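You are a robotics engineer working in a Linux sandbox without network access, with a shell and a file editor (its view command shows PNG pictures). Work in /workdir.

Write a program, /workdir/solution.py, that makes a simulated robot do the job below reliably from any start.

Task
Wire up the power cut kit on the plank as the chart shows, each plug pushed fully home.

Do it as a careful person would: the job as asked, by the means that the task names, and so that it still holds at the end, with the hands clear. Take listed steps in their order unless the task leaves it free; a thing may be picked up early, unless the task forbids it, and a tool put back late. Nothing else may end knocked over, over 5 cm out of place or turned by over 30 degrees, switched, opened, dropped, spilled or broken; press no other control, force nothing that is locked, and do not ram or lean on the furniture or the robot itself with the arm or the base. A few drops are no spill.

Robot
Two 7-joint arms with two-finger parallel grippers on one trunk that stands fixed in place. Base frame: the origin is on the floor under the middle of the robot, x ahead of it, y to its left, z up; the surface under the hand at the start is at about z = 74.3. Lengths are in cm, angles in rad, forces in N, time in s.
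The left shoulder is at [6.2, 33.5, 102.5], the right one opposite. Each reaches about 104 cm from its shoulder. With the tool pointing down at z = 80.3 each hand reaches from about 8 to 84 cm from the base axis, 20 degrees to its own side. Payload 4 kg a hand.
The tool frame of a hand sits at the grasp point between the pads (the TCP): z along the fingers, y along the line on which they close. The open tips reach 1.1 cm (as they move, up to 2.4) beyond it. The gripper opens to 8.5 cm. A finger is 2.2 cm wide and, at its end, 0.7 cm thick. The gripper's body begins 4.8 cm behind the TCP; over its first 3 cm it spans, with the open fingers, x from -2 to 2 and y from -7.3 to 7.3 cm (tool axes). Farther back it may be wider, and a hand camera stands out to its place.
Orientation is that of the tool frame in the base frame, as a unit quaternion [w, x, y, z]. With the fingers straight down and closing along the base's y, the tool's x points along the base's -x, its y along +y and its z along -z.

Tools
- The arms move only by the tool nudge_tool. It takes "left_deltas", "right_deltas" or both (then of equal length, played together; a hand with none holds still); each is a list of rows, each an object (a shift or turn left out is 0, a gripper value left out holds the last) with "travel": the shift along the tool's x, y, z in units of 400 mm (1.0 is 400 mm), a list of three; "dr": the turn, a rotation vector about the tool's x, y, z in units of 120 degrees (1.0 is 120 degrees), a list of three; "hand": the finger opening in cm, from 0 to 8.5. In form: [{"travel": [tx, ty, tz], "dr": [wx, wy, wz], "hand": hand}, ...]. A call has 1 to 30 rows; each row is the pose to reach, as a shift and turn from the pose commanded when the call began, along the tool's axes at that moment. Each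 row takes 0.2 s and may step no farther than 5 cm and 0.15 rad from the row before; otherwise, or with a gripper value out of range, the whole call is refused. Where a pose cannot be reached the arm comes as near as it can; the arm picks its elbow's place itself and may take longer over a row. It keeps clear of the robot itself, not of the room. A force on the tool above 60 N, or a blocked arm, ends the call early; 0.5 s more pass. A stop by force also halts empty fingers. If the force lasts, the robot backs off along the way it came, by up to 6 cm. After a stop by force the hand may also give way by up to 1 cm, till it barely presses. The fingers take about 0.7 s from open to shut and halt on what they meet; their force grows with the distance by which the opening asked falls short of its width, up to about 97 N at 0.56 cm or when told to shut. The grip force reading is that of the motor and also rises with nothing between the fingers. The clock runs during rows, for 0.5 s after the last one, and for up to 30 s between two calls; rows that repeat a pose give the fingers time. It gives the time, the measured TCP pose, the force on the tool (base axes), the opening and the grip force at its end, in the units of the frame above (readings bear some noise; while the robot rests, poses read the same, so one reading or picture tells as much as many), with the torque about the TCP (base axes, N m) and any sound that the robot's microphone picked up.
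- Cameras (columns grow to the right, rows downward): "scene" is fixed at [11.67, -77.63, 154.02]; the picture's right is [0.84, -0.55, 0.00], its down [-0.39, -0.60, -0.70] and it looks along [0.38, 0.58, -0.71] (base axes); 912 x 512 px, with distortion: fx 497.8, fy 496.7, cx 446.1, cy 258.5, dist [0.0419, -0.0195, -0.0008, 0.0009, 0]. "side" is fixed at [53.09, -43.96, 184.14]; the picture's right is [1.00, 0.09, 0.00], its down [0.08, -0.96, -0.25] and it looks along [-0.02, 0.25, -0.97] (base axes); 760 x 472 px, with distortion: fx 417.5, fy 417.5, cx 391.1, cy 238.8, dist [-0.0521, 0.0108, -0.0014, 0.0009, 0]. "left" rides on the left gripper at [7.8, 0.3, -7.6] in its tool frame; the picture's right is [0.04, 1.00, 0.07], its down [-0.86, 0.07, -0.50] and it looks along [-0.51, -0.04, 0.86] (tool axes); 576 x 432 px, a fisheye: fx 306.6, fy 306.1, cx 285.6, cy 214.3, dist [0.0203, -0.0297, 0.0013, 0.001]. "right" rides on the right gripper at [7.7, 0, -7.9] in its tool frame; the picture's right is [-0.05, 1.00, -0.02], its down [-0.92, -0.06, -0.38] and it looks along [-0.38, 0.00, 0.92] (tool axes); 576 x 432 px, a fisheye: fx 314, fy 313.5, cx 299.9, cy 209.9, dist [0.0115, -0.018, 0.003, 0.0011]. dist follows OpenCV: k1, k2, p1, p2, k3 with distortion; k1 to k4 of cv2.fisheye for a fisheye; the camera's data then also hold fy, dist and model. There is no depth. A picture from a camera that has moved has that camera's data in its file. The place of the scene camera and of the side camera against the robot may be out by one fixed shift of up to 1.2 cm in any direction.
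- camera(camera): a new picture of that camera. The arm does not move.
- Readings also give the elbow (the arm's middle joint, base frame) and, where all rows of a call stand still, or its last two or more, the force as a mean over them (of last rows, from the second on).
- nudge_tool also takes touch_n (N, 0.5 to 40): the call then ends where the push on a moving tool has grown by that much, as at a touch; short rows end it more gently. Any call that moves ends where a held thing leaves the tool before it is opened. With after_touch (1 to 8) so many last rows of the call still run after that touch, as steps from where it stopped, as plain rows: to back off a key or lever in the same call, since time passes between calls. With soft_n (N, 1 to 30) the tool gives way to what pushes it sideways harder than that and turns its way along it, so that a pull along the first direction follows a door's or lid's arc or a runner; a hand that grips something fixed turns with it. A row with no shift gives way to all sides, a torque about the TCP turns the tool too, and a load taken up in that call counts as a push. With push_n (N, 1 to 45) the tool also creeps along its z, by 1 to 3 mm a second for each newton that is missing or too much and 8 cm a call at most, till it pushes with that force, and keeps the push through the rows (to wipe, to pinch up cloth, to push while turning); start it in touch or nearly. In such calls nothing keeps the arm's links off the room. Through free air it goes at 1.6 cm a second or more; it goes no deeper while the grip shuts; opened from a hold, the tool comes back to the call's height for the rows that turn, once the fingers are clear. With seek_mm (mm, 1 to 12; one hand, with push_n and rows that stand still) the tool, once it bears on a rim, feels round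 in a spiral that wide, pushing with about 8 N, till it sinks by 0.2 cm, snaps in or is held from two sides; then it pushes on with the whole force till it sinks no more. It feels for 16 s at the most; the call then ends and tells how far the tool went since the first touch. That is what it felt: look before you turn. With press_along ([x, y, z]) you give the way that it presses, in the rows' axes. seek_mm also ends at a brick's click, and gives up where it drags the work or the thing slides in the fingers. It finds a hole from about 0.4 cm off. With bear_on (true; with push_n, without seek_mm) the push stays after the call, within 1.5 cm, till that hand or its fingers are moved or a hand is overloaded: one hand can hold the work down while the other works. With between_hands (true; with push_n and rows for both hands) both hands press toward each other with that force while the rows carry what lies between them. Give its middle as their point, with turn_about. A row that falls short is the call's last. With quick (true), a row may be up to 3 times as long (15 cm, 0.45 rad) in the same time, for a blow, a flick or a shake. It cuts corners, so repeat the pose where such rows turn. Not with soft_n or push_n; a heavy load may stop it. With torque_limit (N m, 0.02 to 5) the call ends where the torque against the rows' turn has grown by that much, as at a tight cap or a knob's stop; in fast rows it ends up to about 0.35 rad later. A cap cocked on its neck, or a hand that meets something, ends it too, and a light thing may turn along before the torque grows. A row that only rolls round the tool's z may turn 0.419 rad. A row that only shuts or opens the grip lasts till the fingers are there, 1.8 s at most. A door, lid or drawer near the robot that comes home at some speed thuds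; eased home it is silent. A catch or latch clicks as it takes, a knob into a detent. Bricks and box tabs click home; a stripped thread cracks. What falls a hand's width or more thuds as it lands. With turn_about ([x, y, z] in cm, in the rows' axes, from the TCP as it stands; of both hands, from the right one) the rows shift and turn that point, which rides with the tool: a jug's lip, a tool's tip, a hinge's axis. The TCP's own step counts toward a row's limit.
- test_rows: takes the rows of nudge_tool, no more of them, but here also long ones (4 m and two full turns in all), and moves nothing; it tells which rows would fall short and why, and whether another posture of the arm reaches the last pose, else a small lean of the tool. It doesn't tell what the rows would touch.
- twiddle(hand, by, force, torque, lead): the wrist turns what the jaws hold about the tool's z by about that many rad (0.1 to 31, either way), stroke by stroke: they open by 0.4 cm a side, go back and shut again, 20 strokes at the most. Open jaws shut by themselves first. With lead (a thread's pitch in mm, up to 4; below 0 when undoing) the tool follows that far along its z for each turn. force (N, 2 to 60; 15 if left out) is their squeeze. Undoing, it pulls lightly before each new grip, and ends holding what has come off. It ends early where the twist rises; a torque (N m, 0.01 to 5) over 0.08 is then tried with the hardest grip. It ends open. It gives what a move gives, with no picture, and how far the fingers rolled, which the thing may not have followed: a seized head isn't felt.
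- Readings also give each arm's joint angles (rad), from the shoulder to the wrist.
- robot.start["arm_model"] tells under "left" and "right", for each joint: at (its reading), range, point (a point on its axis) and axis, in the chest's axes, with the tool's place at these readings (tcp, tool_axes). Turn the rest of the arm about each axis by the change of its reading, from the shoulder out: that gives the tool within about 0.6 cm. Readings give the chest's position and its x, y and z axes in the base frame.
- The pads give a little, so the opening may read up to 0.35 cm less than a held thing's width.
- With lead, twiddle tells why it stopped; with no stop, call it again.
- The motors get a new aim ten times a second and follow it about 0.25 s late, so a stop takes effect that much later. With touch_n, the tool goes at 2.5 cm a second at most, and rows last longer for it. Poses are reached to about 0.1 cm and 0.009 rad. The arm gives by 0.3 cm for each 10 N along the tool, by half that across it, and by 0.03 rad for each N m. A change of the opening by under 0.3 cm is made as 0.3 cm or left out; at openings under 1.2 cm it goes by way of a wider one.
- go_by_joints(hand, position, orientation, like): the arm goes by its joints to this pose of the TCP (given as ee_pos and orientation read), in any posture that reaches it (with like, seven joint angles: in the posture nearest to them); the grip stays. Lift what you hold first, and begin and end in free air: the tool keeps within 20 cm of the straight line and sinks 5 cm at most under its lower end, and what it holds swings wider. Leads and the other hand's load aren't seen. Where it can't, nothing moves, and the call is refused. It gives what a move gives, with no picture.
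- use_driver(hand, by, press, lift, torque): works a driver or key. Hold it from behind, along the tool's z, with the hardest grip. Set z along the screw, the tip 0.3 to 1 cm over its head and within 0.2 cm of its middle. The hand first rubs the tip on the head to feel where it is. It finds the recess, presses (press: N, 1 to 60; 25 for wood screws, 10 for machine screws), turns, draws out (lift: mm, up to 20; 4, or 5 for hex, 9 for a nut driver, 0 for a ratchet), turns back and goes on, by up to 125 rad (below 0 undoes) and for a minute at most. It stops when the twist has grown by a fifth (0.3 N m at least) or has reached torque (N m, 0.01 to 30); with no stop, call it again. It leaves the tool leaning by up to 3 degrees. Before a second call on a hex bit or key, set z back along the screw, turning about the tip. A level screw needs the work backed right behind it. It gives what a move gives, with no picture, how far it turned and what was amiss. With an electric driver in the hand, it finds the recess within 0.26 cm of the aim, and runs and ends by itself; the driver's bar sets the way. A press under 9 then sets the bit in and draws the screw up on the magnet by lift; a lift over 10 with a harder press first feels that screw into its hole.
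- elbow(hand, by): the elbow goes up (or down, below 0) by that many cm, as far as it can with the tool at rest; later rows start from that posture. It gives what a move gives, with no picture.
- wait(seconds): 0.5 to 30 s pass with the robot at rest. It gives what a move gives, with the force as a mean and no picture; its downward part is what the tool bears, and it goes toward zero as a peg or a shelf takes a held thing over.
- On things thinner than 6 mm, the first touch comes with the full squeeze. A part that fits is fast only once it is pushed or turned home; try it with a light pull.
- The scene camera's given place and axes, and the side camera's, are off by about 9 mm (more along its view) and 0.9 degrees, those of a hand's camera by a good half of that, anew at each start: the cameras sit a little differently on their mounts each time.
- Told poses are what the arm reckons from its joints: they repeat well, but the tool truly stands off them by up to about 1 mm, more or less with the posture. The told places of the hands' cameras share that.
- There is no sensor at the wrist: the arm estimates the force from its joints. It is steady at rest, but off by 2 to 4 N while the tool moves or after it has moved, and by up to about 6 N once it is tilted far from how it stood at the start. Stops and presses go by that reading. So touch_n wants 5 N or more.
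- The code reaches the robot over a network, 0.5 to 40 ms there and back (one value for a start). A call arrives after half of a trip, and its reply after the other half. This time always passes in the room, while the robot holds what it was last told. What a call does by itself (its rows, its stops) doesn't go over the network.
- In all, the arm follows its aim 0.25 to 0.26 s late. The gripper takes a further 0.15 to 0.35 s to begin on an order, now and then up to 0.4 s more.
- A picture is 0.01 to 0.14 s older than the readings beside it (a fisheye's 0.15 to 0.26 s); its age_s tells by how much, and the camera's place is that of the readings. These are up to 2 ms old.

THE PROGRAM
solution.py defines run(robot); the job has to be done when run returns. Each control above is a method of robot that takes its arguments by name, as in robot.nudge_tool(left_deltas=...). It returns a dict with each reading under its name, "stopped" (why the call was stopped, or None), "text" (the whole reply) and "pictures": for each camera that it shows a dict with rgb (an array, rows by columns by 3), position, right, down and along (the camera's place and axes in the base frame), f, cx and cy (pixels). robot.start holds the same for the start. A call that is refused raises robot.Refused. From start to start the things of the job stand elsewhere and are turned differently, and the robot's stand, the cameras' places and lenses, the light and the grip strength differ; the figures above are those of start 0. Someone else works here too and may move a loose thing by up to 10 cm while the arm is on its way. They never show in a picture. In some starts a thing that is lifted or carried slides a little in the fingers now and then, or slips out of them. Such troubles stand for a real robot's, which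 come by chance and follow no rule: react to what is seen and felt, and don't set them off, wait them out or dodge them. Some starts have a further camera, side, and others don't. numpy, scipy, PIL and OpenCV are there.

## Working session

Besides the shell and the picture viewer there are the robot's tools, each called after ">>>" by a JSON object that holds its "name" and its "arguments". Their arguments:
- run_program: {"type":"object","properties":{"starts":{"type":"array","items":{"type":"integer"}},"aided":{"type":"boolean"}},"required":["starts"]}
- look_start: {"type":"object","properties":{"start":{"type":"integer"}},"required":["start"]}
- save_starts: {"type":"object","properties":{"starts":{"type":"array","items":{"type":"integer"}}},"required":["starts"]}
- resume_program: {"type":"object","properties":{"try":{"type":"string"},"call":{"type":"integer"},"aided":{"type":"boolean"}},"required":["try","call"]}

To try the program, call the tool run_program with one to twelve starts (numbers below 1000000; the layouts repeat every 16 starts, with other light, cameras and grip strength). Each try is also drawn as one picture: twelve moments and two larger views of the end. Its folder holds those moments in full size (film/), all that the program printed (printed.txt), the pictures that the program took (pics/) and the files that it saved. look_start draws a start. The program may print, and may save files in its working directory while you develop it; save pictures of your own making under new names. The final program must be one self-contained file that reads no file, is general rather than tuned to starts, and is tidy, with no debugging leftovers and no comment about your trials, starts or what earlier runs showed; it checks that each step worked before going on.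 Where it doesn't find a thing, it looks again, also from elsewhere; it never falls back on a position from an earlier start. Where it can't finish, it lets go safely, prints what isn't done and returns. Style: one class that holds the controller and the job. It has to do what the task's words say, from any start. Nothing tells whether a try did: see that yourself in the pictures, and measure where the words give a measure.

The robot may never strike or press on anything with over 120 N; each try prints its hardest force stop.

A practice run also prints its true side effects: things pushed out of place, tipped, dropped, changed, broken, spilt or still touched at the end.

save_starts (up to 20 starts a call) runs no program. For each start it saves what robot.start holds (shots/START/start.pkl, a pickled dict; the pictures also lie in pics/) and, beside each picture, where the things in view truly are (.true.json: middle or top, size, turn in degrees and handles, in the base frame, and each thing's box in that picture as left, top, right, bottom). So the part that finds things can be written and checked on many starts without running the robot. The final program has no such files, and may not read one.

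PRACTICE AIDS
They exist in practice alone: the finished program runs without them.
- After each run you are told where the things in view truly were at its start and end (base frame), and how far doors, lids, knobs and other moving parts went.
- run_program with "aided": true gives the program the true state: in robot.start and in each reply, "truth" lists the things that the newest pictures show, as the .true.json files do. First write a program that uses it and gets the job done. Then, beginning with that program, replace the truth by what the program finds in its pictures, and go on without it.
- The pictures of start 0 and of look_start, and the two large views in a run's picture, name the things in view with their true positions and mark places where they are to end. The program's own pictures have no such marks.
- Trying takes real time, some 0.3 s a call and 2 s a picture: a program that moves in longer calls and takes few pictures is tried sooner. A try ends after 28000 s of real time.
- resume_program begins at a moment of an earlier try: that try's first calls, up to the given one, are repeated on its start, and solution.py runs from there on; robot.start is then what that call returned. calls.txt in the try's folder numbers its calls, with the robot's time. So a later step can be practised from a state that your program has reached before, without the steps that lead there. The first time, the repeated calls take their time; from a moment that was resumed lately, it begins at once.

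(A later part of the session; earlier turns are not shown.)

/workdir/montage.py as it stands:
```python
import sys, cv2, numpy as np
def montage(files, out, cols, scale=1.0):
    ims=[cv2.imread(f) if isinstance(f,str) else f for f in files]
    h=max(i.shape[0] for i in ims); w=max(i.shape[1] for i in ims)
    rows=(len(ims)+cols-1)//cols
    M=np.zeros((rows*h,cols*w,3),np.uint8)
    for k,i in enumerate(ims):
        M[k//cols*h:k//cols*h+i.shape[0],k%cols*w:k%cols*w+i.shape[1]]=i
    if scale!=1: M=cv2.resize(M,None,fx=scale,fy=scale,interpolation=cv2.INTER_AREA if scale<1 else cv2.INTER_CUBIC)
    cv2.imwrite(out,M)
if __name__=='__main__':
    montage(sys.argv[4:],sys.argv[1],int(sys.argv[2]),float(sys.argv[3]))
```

View /workdir/v/a.png

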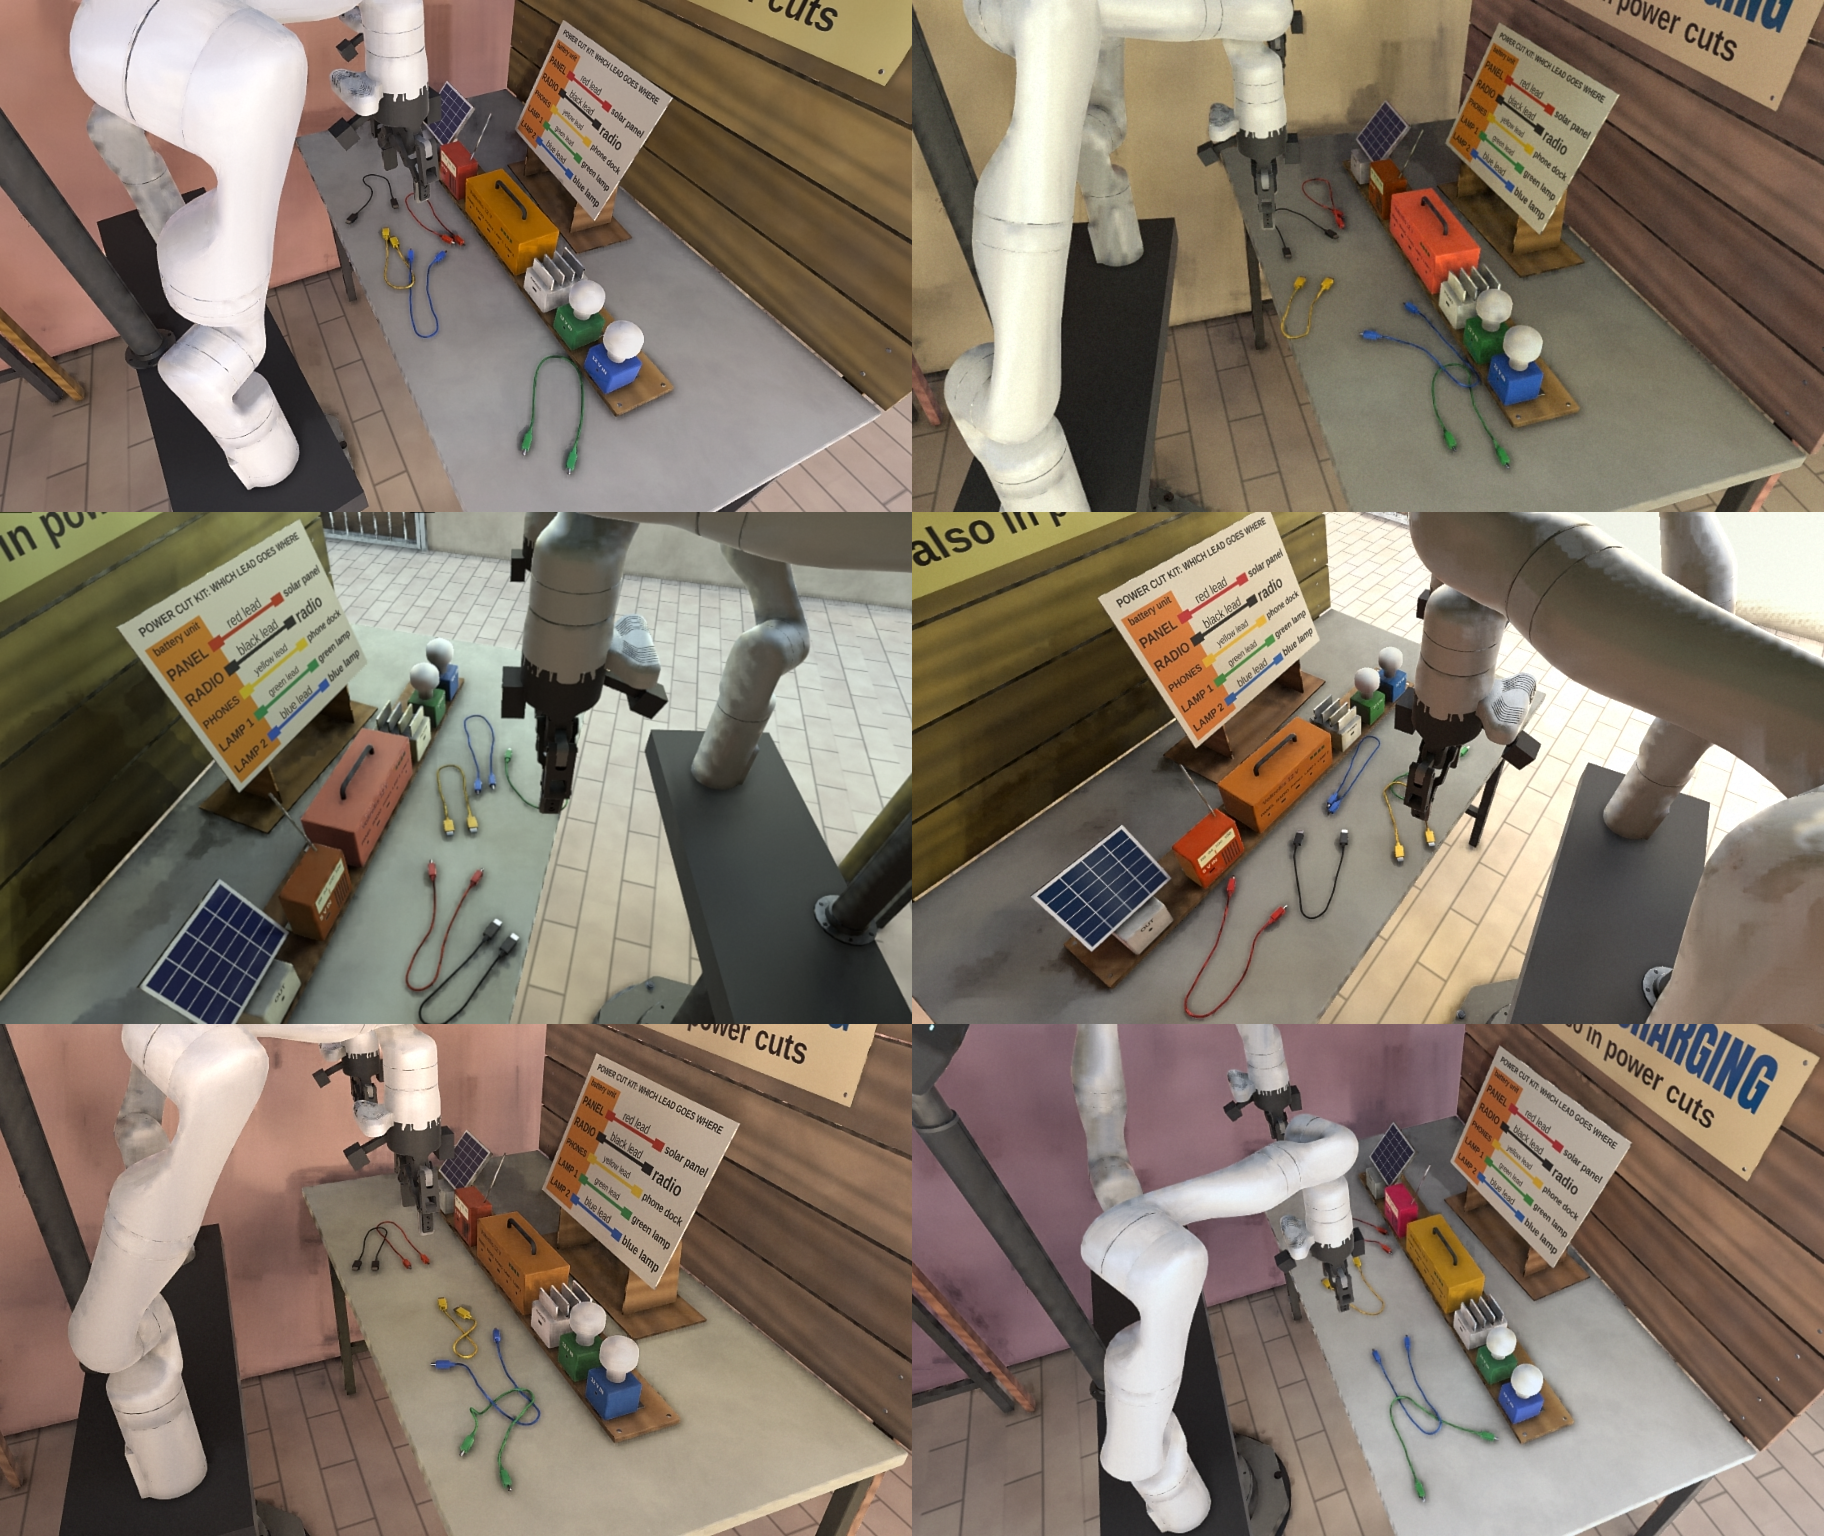

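View /workdir/v/b.png

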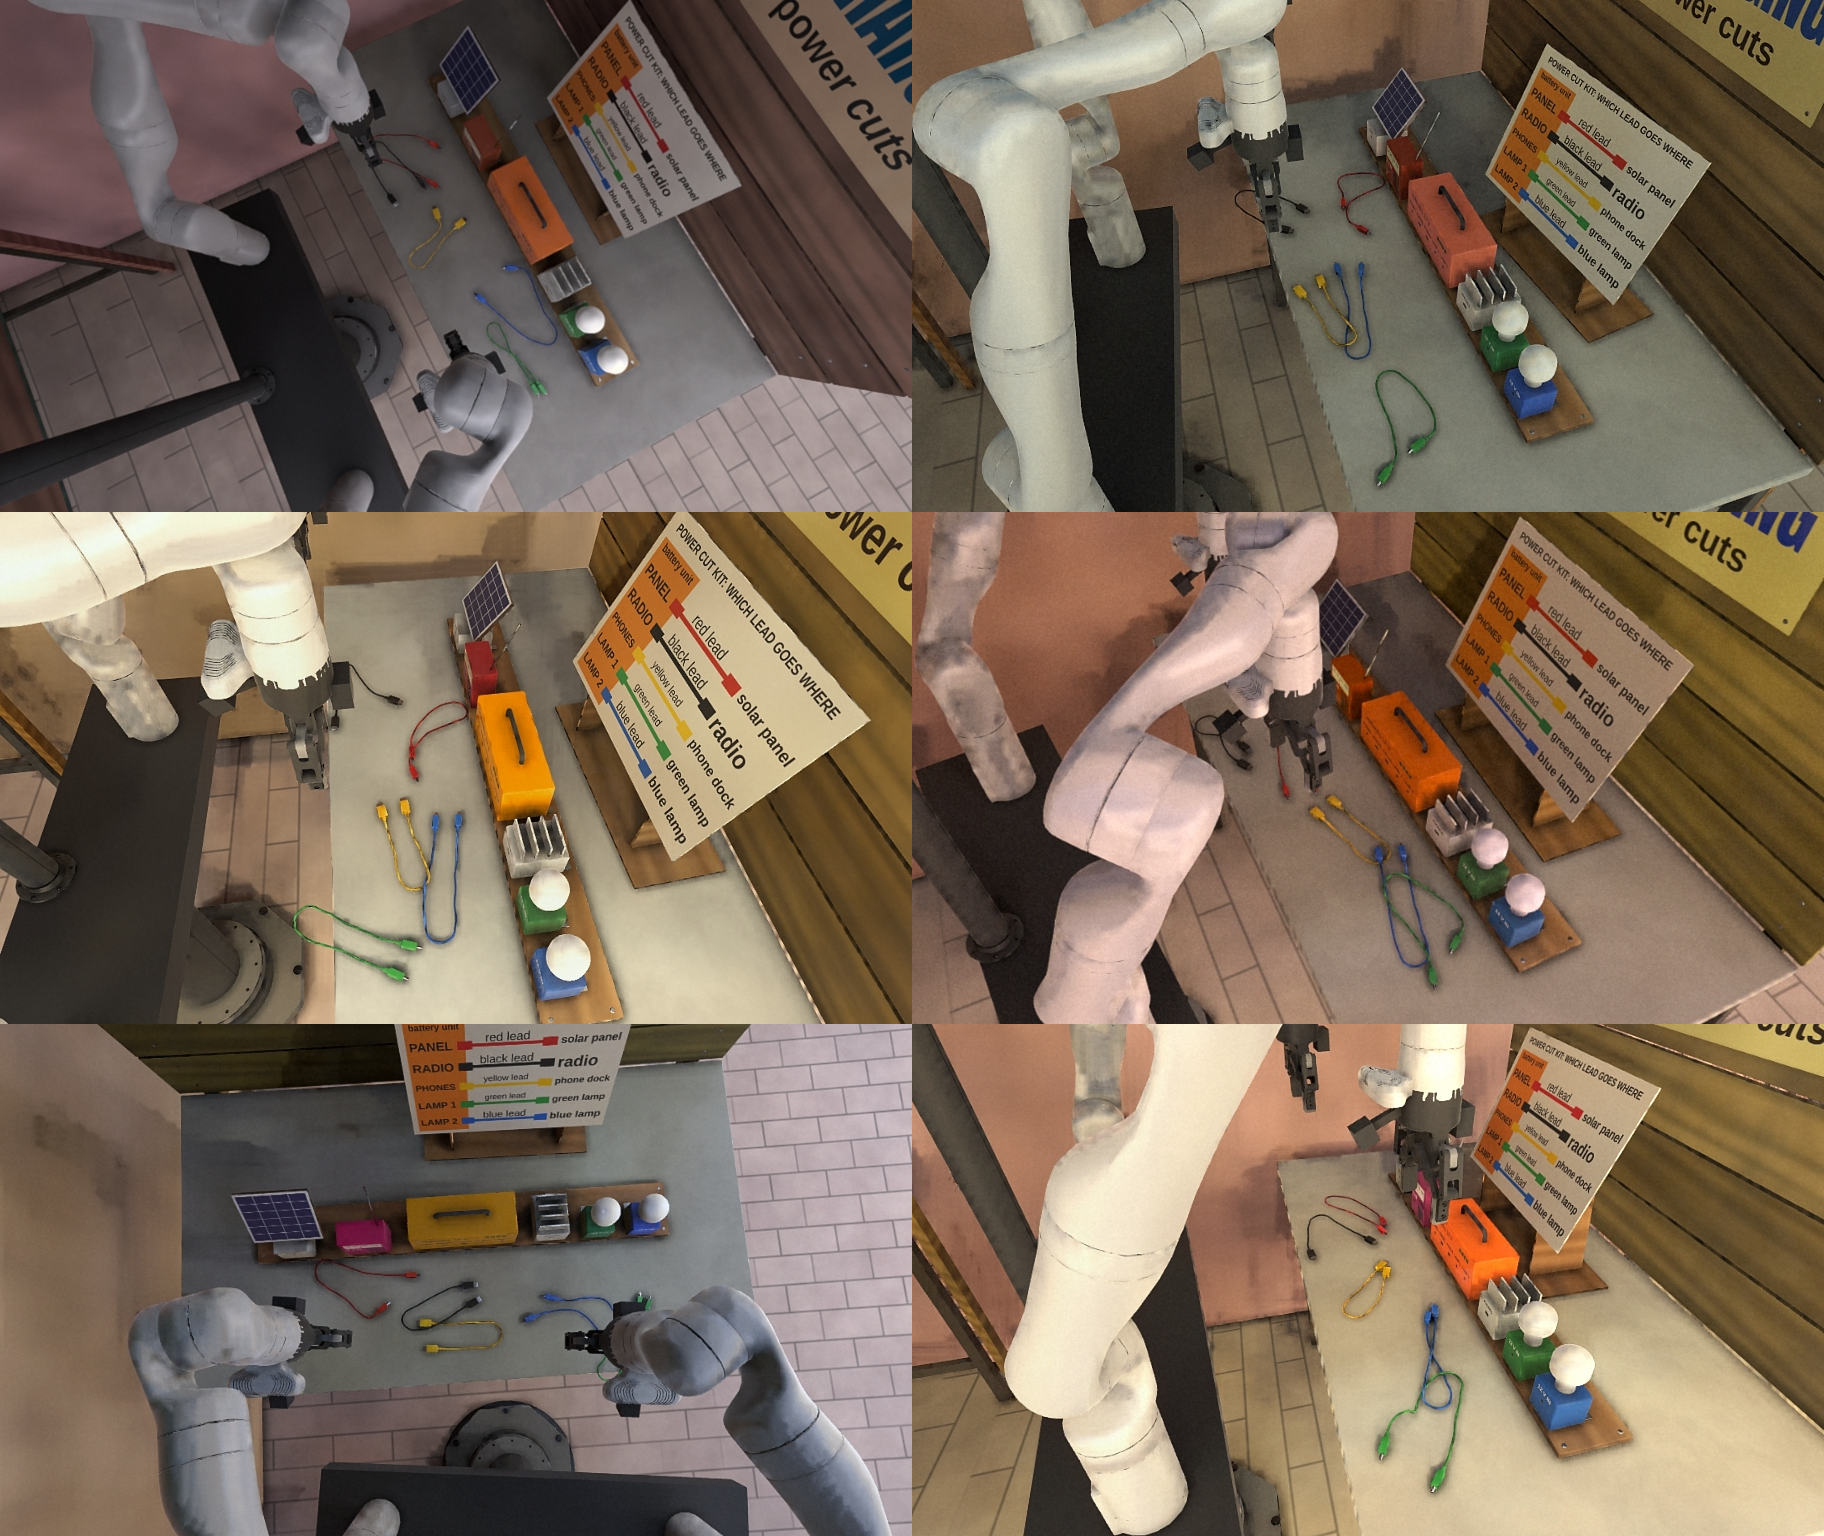

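View /workdir/v/c.png

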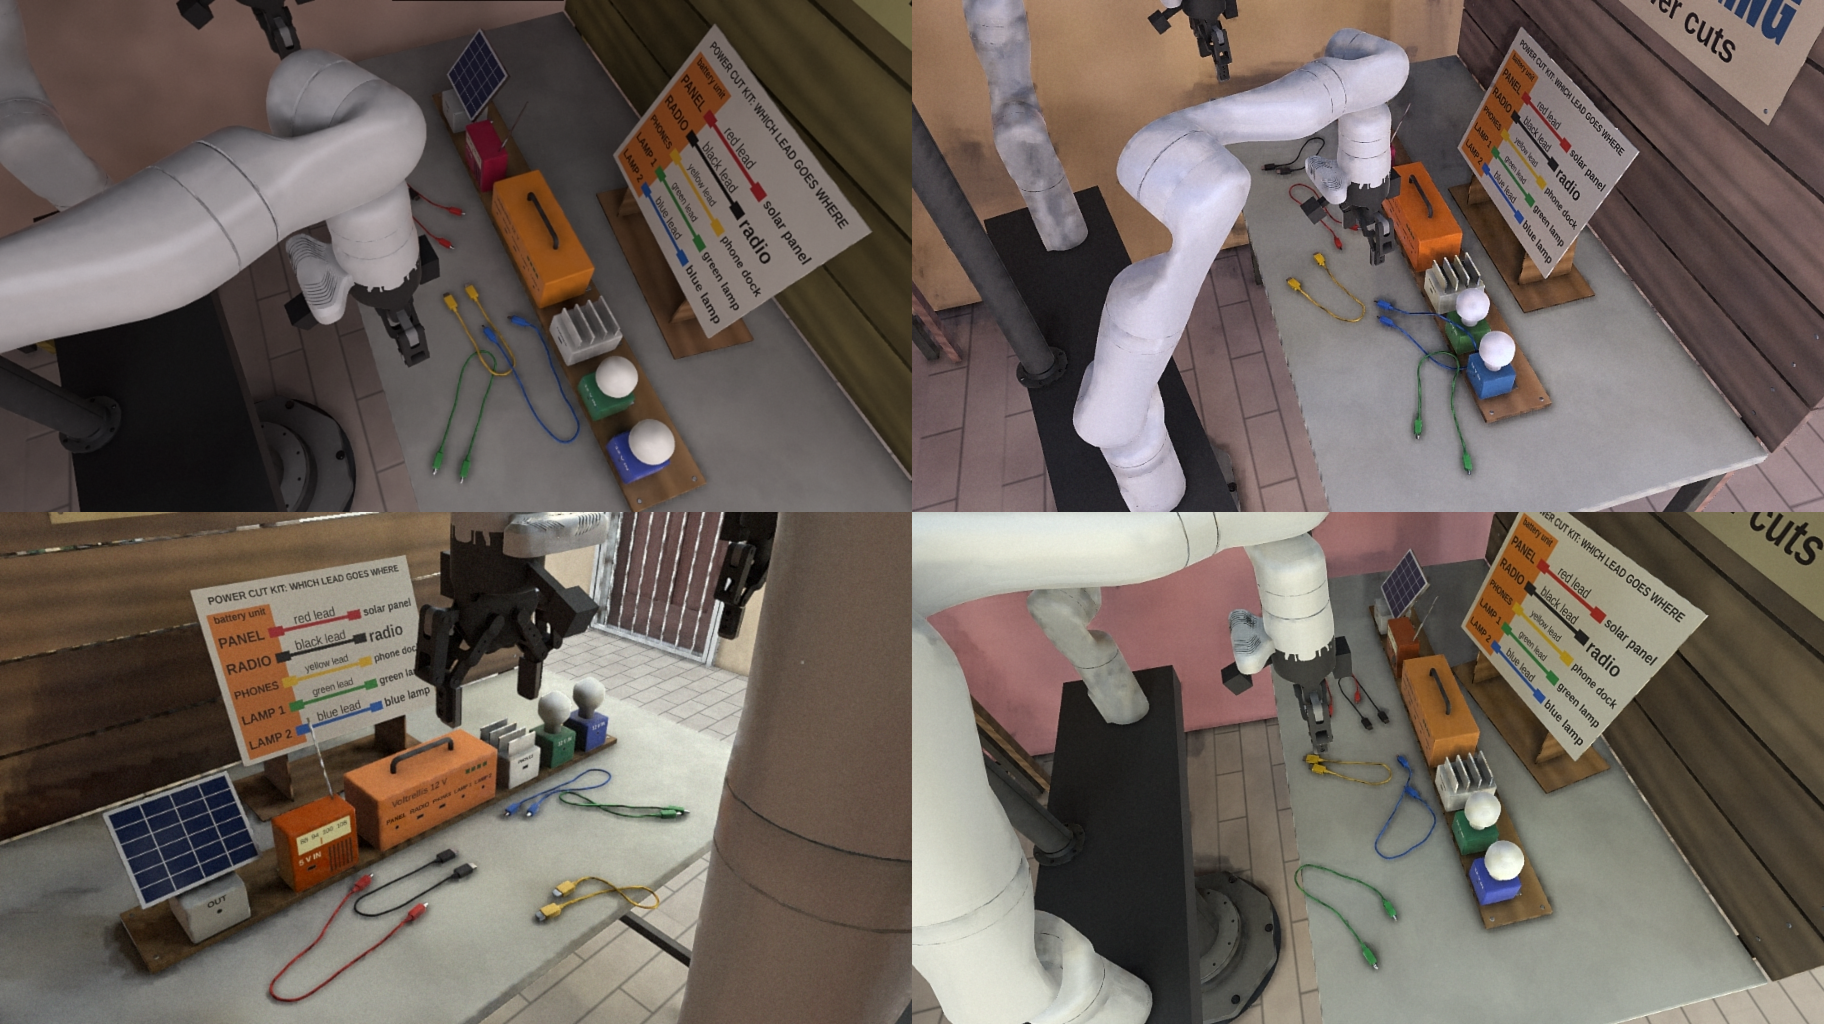

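```bash
cd /workdir; python3 - <<'E'
import json,glob,pickle
for s in range(16):
    T={}
    for f in glob.glob(f'shots/{s}/pics/*.true.json'):
        for t in json.load(open(f))['things']:
            T[(t['name'],tuple(t.get('centre',t.get('top',[]))))]=t
    st=pickle.load(open(f'shots/{s}/start.pkl','rb'))
    print(s,st['left_ee_pos'],st['right_ee_pos'],{c:(p['rgb'].shape[:2],p['f'],p.get('model')) for c,p in st['pictures'].items()})
    print('   ','; '.join(f"{k[0].split()[0][:3]} {k[1]} {t.get('yaw')} {t.get('tilt')}" for k,t in sorted(T.items()) if 'lead' not in k[0]))
    print('   ',set((k[0],tuple(t['size'])) for k,t in T.items() if 'size' in t and k[0][:3] in('red','bla')))
E
python3 montage.py v/a.png 3 1 shots/{1,2,3,4,5,6}/pics/000_left.png shots/{1,2,3,4,5,6}/pics/000_right.png; python3 -c "
import cv2,scipy,numpy;print(cv2.__version__,scipy.__version__,numpy.__version__)"; python3 -c "import torch"; python3 -c "import sklearn"; which gcc g++ cc; python3 -c "import matplotlib"
```

```text
0 [53.84, 7.31, 107.23] [38.89, -24.67, 111.71] {'scene': ((512, 912), 497.8, 'radial'), 'right': ((432, 576), 314.0, 'fisheye'), 'left': ((432, 576), 306.6, 'fisheye'), 'side': ((472, 760), 417.5, 'radial')}
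    bla (43.0, 12.8, 74.8) 119.0 90; bla (54.5, 12.3, 74.8) 163.0 90; blu (48.3, -6.3, 74.9) -31.0 90; blu (53.9, -10.2, 74.9) -73.0 90; gre (42.1, -54.4, 74.9) 125.0 90; gre (46.1, -60.6, 74.9) 123.0 90; red (58.2, -6.4, 74.9) -161.0 90; red (60.3, -8.2, 74.9) -178.0 90; yel (47.3, 3.5, 74.8) -25.0 90; yel (47.4, -0.3, 74.8) -13.0 90
    {('black plug', (1.7, 1.0, 4.4)), ('red plug', (1.2, 1.2, 4.5))}
1 [41.9, 46.69, 108.26] [37.66, 0.97, 104.22] {'scene': ((512, 912), 693.4, 'radial'), 'right': ((432, 576), 324.4, 'fisheye'), 'left': ((432, 576), 322.8, 'fisheye'), 'side': ((472, 760), 431.9, 'radial')}
    bla (41.3, 30.4, 73.6) -173.0 90; bla (51.8, 36.6, 73.6) -144.0 90; blu (55.5, 1.8, 73.7) 71.0 90; blu (64.8, 8.7, 73.7) 35.0 90; gre (64.4, -24.4, 73.7) -172.0 90; gre (71.9, -28.4, 73.7) -173.0 90; red (54.4, 40.4, 73.8) -166.0 85; red (54.5, 44.6, 73.7) -142.0 90; yel (43.4, 19.3, 73.6) -24.0 90; yel (49.0, 18.4, 73.6) -32.0 90
    {('black plug', (1.7, 1.0, 4.4)), ('red plug', (1.2, 1.2, 4.5))}
2 [45.4, 7.52, 112.36] [43.99, -31.97, 106.64] {'scene': ((512, 912), 560.4, 'radial'), 'right': ((432, 576), 305.0, 'fisheye'), 'left': ((432, 576), 306.7, 'fisheye'), 'side': ((472, 760), 377.5, 'radial')}
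    bla (47.7, 6.8, 73.8) 145.0 90; bla (50.3, 4.3, 73.8) 147.0 90; blu (50.7, -29.0, 73.9) 5.0 90; blu (53.5, -27.4, 73.9) 1.0 90; gre (35.0, -42.2, 73.9) 157.0 90; gre (47.5, -36.9, 73.9) 172.0 90; red (53.0, -5.7, 73.9) 152.0 90; red (60.8, -6.8, 73.9) -169.0 90; yel (54.3, -17.8, 73.8) 12.0 90; yel (58.6, -16.9, 73.8) 12.0 90
    {('black plug', (1.7, 1.0, 4.4)), ('red plug', (1.2, 1.2, 4.5))}
3 [36.59, 8.94, 114.37] [48.19, -25.12, 105.87] {'scene': ((512, 912), 495.7, 'radial'), 'right': ((432, 576), 326.9, 'fisheye'), 'left': ((432, 576), 316.7, 'fisheye'), 'side': ((472, 760), 376.1, 'radial')}
    bla (56.1, -0.7, 75.3) -155.0 90; bla (64.2, 3.6, 75.3) -162.0 90; blu (61.8, -6.5, 75.4) -4.0 90; blu (63.1, -8.0, 75.4) 2.0 90; gre (42.9, -35.0, 75.4) 166.0 90; gre (50.1, -30.0, 75.4) 165.0 90; red (58.8, 18.8, 75.4) 166.0 90; red (69.7, 18.1, 75.4) -153.0 90; yel (40.7, -9.1, 75.3) 34.0 90; yel (44.7, -3.1, 75.3) 32.0 90
    {('red plug', (1.2, 1.2, 4.4)), ('black plug', (1.6, 1.0, 4.3))}
4 [49.96, 21.42, 104.65] [46.57, -28.01, 108.91] {'scene': ((512, 912), 686.5, 'radial'), 'right': ((432, 576), 301.2, 'fisheye'), 'left': ((432, 576), 319.3, 'fisheye'), 'side': ((472, 760), 464.4, 'radial')}
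    bla (44.3, 16.6, 73.8) 153.0 90; bla (48.1, 15.0, 73.8) 163.0 90; blu (51.7, -22.4, 74.0) 71.0 90; blu (64.1, -17.7, 74.0) -17.0 90; gre (49.3, -42.3, 74.3) 131.0 76; gre (52.5, -50.5, 74.0) 175.0 90; red (54.9, 13.0, 74.0) -173.0 90; red (59.3, 13.5, 74.0) -173.0 90; yel (57.6, -4.2, 73.8) -10.0 90; yel (60.5, -8.5, 73.9) 25.0 90
    {('black plug', (1.7, 1.0, 4.4)), ('red plug', (1.2, 1.2, 4.5))}
5 [41.82, 19.14, 112.67] [42.3, -18.03, 106.41] {'scene': ((512, 912), 592.8, 'radial'), 'right': ((432, 576), 327.4, 'fisheye'), 'left': ((432, 576), 299.0, 'fisheye'), 'side': ((472, 760), 380.8, 'radial')}
    bla (45.3, 27.3, 74.7) 130.0 90; bla (47.2, 23.4, 74.7) 143.0 90; blu (50.9, -14.0, 74.8) 3.0 90; blu (58.9, -12.9, 74.8) -17.0 90; gre (48.5, -45.9, 74.8) 178.0 90; gre (65.8, -40.3, 74.8) -128.0 90; red (64.9, 17.4, 74.8) -160.0 90; red (66.3, 24.4, 74.8) -150.0 90; yel (46.6, 11.2, 74.7) 20.0 90; yel (56.0, 16.0, 74.7) -3.0 90
    {('red plug', (1.2, 1.2, 4.4)), ('black plug', (1.6, 1.0, 4.3))}
6 [44.33, 31.32, 107.66] [43.07, -16.02, 105.76] {'scene': ((512, 912), 413.2, 'radial'), 'right': ((432, 576), 321.9, 'fisheye'), 'left': ((432, 576), 309.2, 'fisheye'), 'side': ((472, 760), 629.3, 'radial')}
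    bla (44.7, 28.8, 75.2) -170.0 90; bla (53.7, 29.3, 75.6) -145.0 90; blu (54.0, -5.7, 75.4) 24.0 90; blu (64.8, -2.1, 75.4) 62.0 90; gre (56.0, -31.9, 75.4) -176.0 90; gre (57.6, -32.6, 75.4) -171.0 90; red (56.7, 27.6, 75.4) -149.0 90; red (61.8, 37.7, 75.4) -146.0 89; yel (53.8, 19.9, 75.2) -8.0 90; yel (58.2, 14.6, 75.2) -74.0 90
    {('red plug', (1.2, 1.2, 4.5)), ('black plug', (1.7, 1.0, 4.5))}
7 [41.13, 35.59, 116.09] [37.49, -3.35, 112.55] {'scene': ((512, 912), 694.9, 'radial'), 'right': ((432, 576), 304.0, 'fisheye'), 'left': ((432, 576), 295.7, 'fisheye'), 'side': ((472, 760), 415.0, 'radial')}
    bla (40.1, 31.8, 75.4) -120.0 90; bla (44.8, 37.9, 75.4) -142.0 90; blu (49.4, 17.5, 75.6) 4.0 90; blu (54.1, 16.5, 75.6) -12.0 90; gre (48.9, -29.0, 75.6) 134.0 90; gre (55.4, -25.0, 75.6) 117.0 90; red (54.1, 37.4, 75.6) 172.0 90; red (56.8, 28.0, 75.6) -141.0 90; yel (41.0, 13.0, 75.4) 25.0 90; yel (45.5, 14.9, 75.4) 10.0 90
    {('black plug', (1.6, 1.0, 4.3)), ('red plug', (1.2, 1.2, 4.3))}
8 [42.81, 33.62, 107.69] [45.42, -7.35, 110.82] {'scene': ((512, 912), 530.4, 'radial'), 'right': ((432, 576), 328.5, 'fisheye'), 'left': ((432, 576), 316.6, 'fisheye'), 'side': ((472, 760), 379.3, 'radial')}
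    bla (42.8, 28.4, 75.2) 174.0 90; bla (55.5, 33.3, 75.2) -121.0 90; blu (60.7, 1.6, 75.4) -10.0 90; blu (64.9, 1.2, 75.4) -12.0 90; gre (51.3, -24.6, 75.4) -119.0 90; gre (53.7, -20.4, 75.4) -110.0 90; red (57.9, 13.1, 75.5) -165.0 84; red (58.0, 18.3, 75.4) 177.0 90; yel (51.0, 5.0, 75.2) 11.0 90; yel (55.4, 5.7, 75.2) 7.0 90
    {('black plug', (1.6, 0.9, 4.2)), ('red plug', (1.2, 1.2, 4.3))}
9 [50.98, 18.88, 104.49] [38.58, -25.02, 114.23] {'scene': ((512, 912), 707.3, 'radial'), 'right': ((432, 576), 300.1, 'fisheye'), 'left': ((432, 576), 323.2, 'fisheye'), 'side': ((472, 760), 491.4, 'radial')}
    bla (47.0, 13.3, 73.9) -158.0 90; bla (49.4, 17.6, 74.0) -166.0 88; blu (57.5, -20.2, 74.1) -25.0 89; blu (61.5, -22.1, 74.0) -25.0 90; gre (51.0, -44.6, 74.0) 152.0 90; gre (57.9, -41.9, 74.0) 116.0 90; red (50.6, 2.2, 74.0) 162.0 90; red (56.3, 0.4, 74.0) 147.0 90; yel (53.0, -5.8, 73.9) 10.0 90; yel (57.3, -5.1, 73.9) 10.0 90
    {('black plug', (1.6, 0.9, 4.2)), ('red plug', (1.2, 1.2, 4.3))}
10 [44.49, 39.72, 105.92] [45.46, -6.83, 107.95] {'scene': ((512, 912), 472.9, 'radial'), 'right': ((432, 576), 312.7, 'fisheye'), 'left': ((432, 576), 312.1, 'fisheye'), 'side': ((472, 760), 642.0, 'radial')}
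    bla (53.9, 14.8, 74.7) -148.0 90; bla (57.9, 16.0, 74.7) -171.0 90; blu (50.9, 1.7, 74.8) 24.0 90; blu (55.8, -2.8, 74.8) -9.0 90; gre (55.1, -24.9, 74.8) -109.0 90; gre (55.7, -22.9, 74.8) -100.0 90; red (51.9, 35.1, 74.9) -136.0 90; red (59.7, 29.0, 74.8) -177.0 90; yel (43.2, 23.5, 74.7) 3.0 90; yel (48.9, 25.2, 74.7) 1.0 90
    {('red plug', (1.1, 1.1, 4.2)), ('black plug', (1.6, 0.9, 4.2))}
11 [42.83, 16.72, 109.24] [47.38, -26.66, 109.2] {'scene': ((512, 912), 514.1, 'radial'), 'right': ((432, 576), 309.7, 'fisheye'), 'left': ((432, 576), 314.7, 'fisheye'), 'side': ((472, 760), 477.8, 'radial')}
    bla (41.0, 14.0, 75.4) 178.0 90; bla (55.3, 14.7, 75.4) -155.0 90; blu (56.0, -14.7, 75.5) -29.0 90; blu (58.2, -13.4, 75.5) -24.0 90; gre (37.7, -37.9, 75.6) 144.0 84; gre (42.7, -45.5, 75.5) 129.0 90; red (59.4, 17.6, 75.5) -172.0 90; red (61.2, 21.4, 75.5) -180.0 90; yel (54.0, 4.3, 75.4) -52.0 90; yel (54.2, 1.8, 75.4) -31.0 90
    {('black plug', (1.6, 1.0, 4.3)), ('red plug', (1.2, 1.2, 4.3))}
12 [42.73, 17.12, 114.49] [40.68, -21.35, 108.23] {'scene': ((512, 912), 558.2, 'radial'), 'right': ((432, 576), 302.5, 'fisheye'), 'left': ((432, 576), 321.2, 'fisheye'), 'side': ((472, 760), 429.7, 'radial')}
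    bla (51.2, 12.0, 74.5) -165.0 90; bla (58.6, 19.4, 74.5) -164.0 90; blu (57.9, -15.5, 74.6) 9.0 90; blu (63.8, -15.6, 74.6) 41.0 90; gre (40.5, -30.7, 74.6) 137.0 90; gre (43.7, -33.8, 74.6) 137.0 90; red (59.3, 5.3, 74.6) -150.0 90; red (64.6, 11.2, 74.6) -137.0 90; yel (54.6, -6.7, 74.5) 1.0 90; yel (59.0, -6.6, 74.5) 1.0 90
    {('black plug', (1.6, 0.9, 4.2)), ('red plug', (1.2, 1.2, 4.3))}
13 [41.51, 19.78, 114.29] [47.66, -26.1, 106.33] {'scene': ((512, 912), 700.3, 'radial'), 'right': ((432, 576), 317.6, 'fisheye'), 'left': ((432, 576), 325.7, 'fisheye'), 'side': ((472, 760), 446.2, 'radial')}
    bla (54.5, 32.5, 75.1) 75.0 90; bla (57.1, 29.3, 75.1) 72.0 90; blu (55.8, -21.4, 75.2) 27.0 90; blu (57.5, -17.7, 75.2) 35.0 90; gre (49.1, -44.0, 75.2) 144.0 90; gre (52.9, -53.3, 75.2) 155.0 90; red (57.3, 1.9, 75.2) 171.0 90; red (62.5, 4.9, 75.2) -142.0 90; yel (43.9, -4.2, 75.1) 14.0 90; yel (51.7, -0.4, 75.1) 0.0 90
    {('black plug', (1.6, 0.9, 4.2)), ('red plug', (1.2, 1.2, 4.3))}
14 [38.47, 25.18, 114.9] [35.47, -12.61, 115.25] {'scene': ((512, 912), 637.2, 'radial'), 'right': ((432, 576), 297.9, 'fisheye'), 'left': ((432, 576), 317.5, 'fisheye'), 'side': ((472, 760), 468.7, 'radial')}
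    bla (57.3, 11.7, 75.2) 179.0 90; bla (61.7, 11.7, 75.2) 179.0 90; blu (62.3, -7.9, 75.3) 20.0 90; blu (64.6, -5.1, 75.3) 11.0 90; gre (47.0, -27.6, 75.3) 129.0 90; gre (47.1, -25.4, 75.3) 148.0 90; red (54.5, 22.5, 75.3) -168.0 90; red (64.3, 25.2, 75.3) -162.0 90; yel (43.2, 7.6, 75.2) -7.0 90; yel (45.1, 2.5, 75.2) -2.0 90
    {('red plug', (1.2, 1.2, 4.5)), ('black plug', (1.7, 1.0, 4.5))}
15 [52.03, 39.63, 104.74] [43.95, -13.69, 109.5] {'scene': ((512, 912), 479.8, 'radial'), 'right': ((432, 576), 316.8, 'fisheye'), 'left': ((432, 576), 316.6, 'fisheye'), 'side': ((472, 760), 361.4, 'radial')}
    bla (58.5, 14.0, 74.1) -168.0 90; bla (62.8, 15.0, 74.1) -168.0 90; blu (62.5, -7.2, 74.3) 29.0 90; blu (63.1, 1.0, 74.3) 17.0 89; gre (45.2, -36.6, 74.3) -162.0 90; gre (50.8, -29.8, 74.3) -165.0 90; red (51.0, 19.6, 74.3) 158.0 90; red (58.6, 22.5, 74.3) 164.0 90; yel (44.3, 7.1, 74.1) 67.0 90; yel (45.1, 4.1, 74.1) 55.0 90
    {('black plug', (1.7, 1.0, 4.4)), ('red plug', (1.2, 1.2, 4.5))}
4.12.0 1.16.1 2.3.5Traceback (most recent call last):
  File "<string>", line 1, in <module>
    import torch
ModuleNotFoundError: No module named 'torch'
Traceback (most recent call last):
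  File "<string>", line 1, in <module>
    import sklearn
ModuleNotFoundError: No module named 'sklearn'
which: no gcc in (/usr/local/sbin:/usr/local/bin:/usr/sbin:/usr/bin:/sbin:/bin)
which: no g++ in (/usr/local/sbin:/usr/local/bin:/usr/sbin:/usr/bin:/sbin:/bin)
which: no cc in (/usr/local/sbin:/usr/local/bin:/usr/sbin:/usr/bin:/sbin:/bin)
Traceback (most recent call last):
  File "<string>", line 1, in <module>
    import matplotlib
ModuleNotFoundError: No module named 'matplotlib'
```

View /workdir/v/a.png

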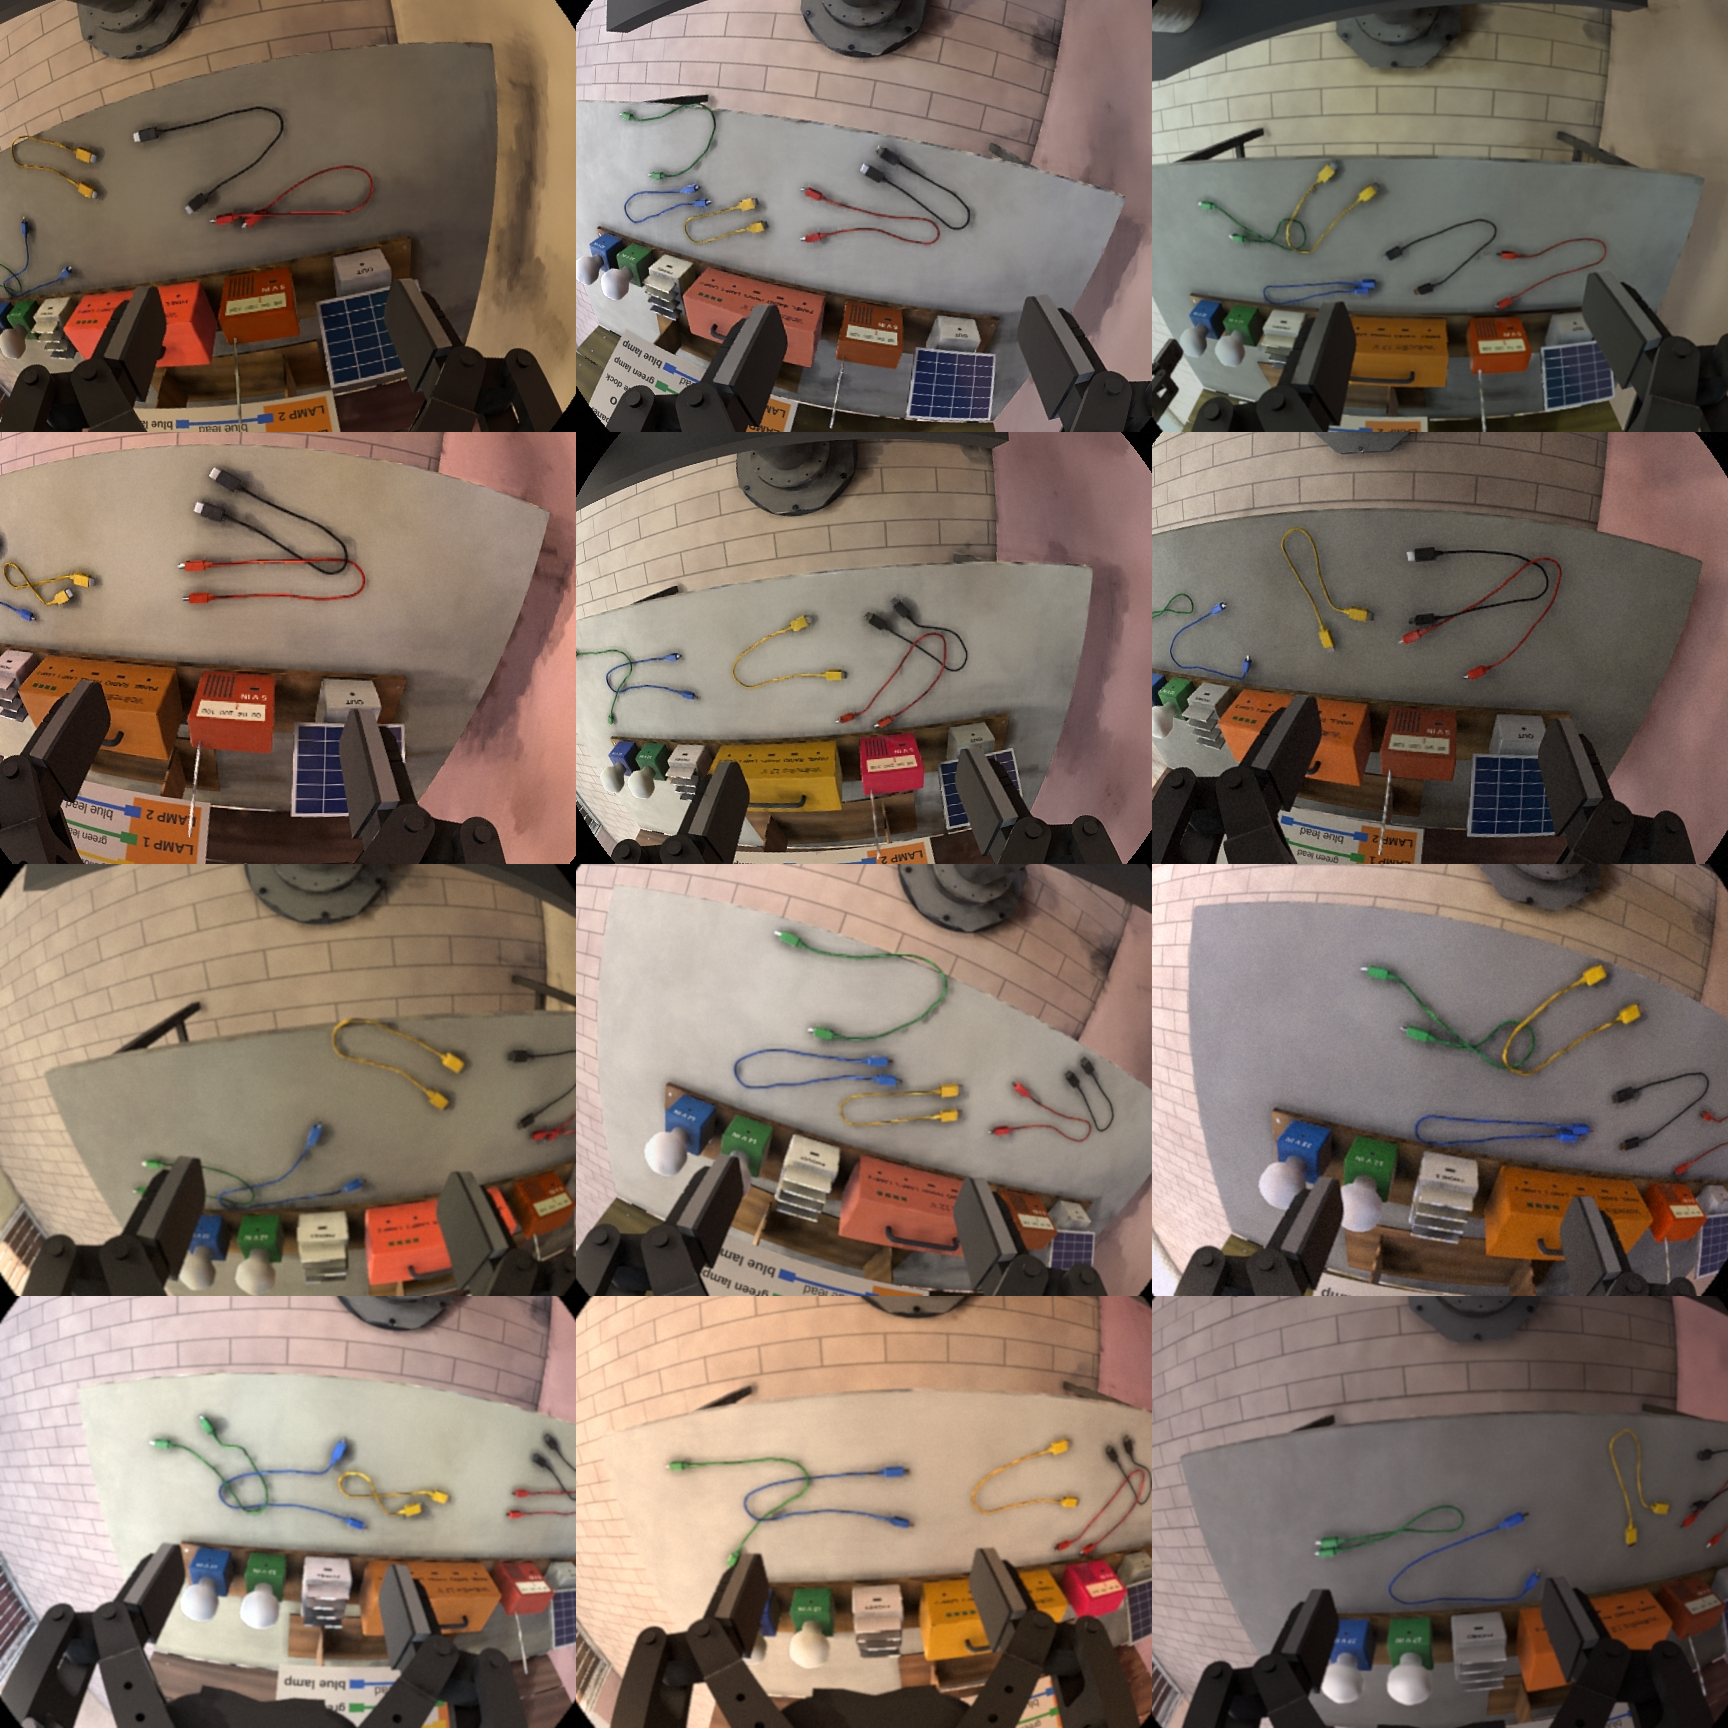

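```bash
cd /workdir; cat > cam.py <<'E'
import numpy as np, cv2, json, pickle
def load(png):
    p=json.load(open(png[:-4]+'.json'))
    for k in ('position','right','down','along','dist'): p[k]=np.array(p[k],float)
    p['rgb']=cv2.imread(png)[:,:,::-1].copy()
    return p
def Rc(p): return np.array([p['right'],p['down'],p['along']]).T
def proj(p,X):
    c=(np.asarray(X,float)-p['position'])@Rc(p)
    d=p['dist']
    if p['model']=='fisheye':
        r=np.hypot(c[...,0],c[...,1])+1e-12; t=np.arctan2(r,c[...,2]); t2=t*t
        td=t*(1+t2*(d[0]+t2*(d[1]+t2*(d[2]+t2*d[3]))))
        td=np.where(t>1.3,10,td)
        x,y=c[...,0]/r*td,c[...,1]/r*td
    else:
        a,b=c[...,0]/c[...,2],c[...,1]/c[...,2]; r2=a*a+b*b
        k=1+r2*(d[0]+r2*(d[1]+r2*d[4]))
        x=a*k+2*d[2]*a*b+d[3]*(r2+2*a*a); y=b*k+d[2]*(r2+2*b*b)+2*d[3]*a*b
    return np.stack([x*p['f']+p['cx'],y*p['fy']+p['cy']],-1)
def ray(p,uv):
    K=np.array([[p['f'],0,p['cx']],[0,p['fy'],p['cy']],[0,0,1]])
    uv=np.asarray(uv,float).reshape(-1,1,2)
    n=cv2.fisheye.undistortPoints(uv,K,p['dist']) if p['model']=='fisheye' else cv2.undistortPoints(uv,K,p['dist'])
    v=np.c_[n.reshape(-1,2),np.ones(len(n))]@Rc(p).T
    return v/np.linalg.norm(v,axis=1)[:,None]
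def onz(p,uv,z):
    v=ray(p,uv); return p['position']+v*((z-p['position'][2])/v[:,2])[:,None]
def ortho(p,z,x0=30,x1=100,y0=-75,y1=70,s=8):
    xs=np.arange(x1,x0,-1/s); ys=np.arange(y1,y0,-1/s)
    X=np.stack(np.broadcast_arrays(xs[:,None],ys[None,:],z),-1)
    uv=proj(p,X).astype(np.float32)
    return cv2.remap(p['rgb'],uv[...,0],uv[...,1],cv2.INTER_CUBIC)
def tri(obs):
    A=np.zeros((3,3));b=np.zeros(3)
    for p,uv in obs:
        v=ray(p,uv)[0]; M=np.eye(3)-np.outer(v,v); A+=M;b+=M@p['position']
    return np.linalg.solve(A,b)
E
python3 - <<'E'
from cam import *
from montage import montage
ims=[]
for c in ['side','left','right']:
    p=load(f'shots/0/pics/000_{c}.png')
    im=ortho(p,74.3)[:,:,::-1].copy()
    for x in range(30,101,10): cv2.line(im,(0,(100-x)*8),(2000,(100-x)*8),(0,255,255),1); cv2.putText(im,str(x),(0,(100-x)*8),0,.5,(0,0,255))
    for y in range(-70,71,10): cv2.line(im,((70-y)*8,0),((70-y)*8,1000),(0,255,255),1); cv2.putText(im,str(y),((70-y)*8,550),0,.5,(0,0,255))
    ims.append(im)
montage(ims,'v/a.png',1)
E
```

```text
(no output)
```

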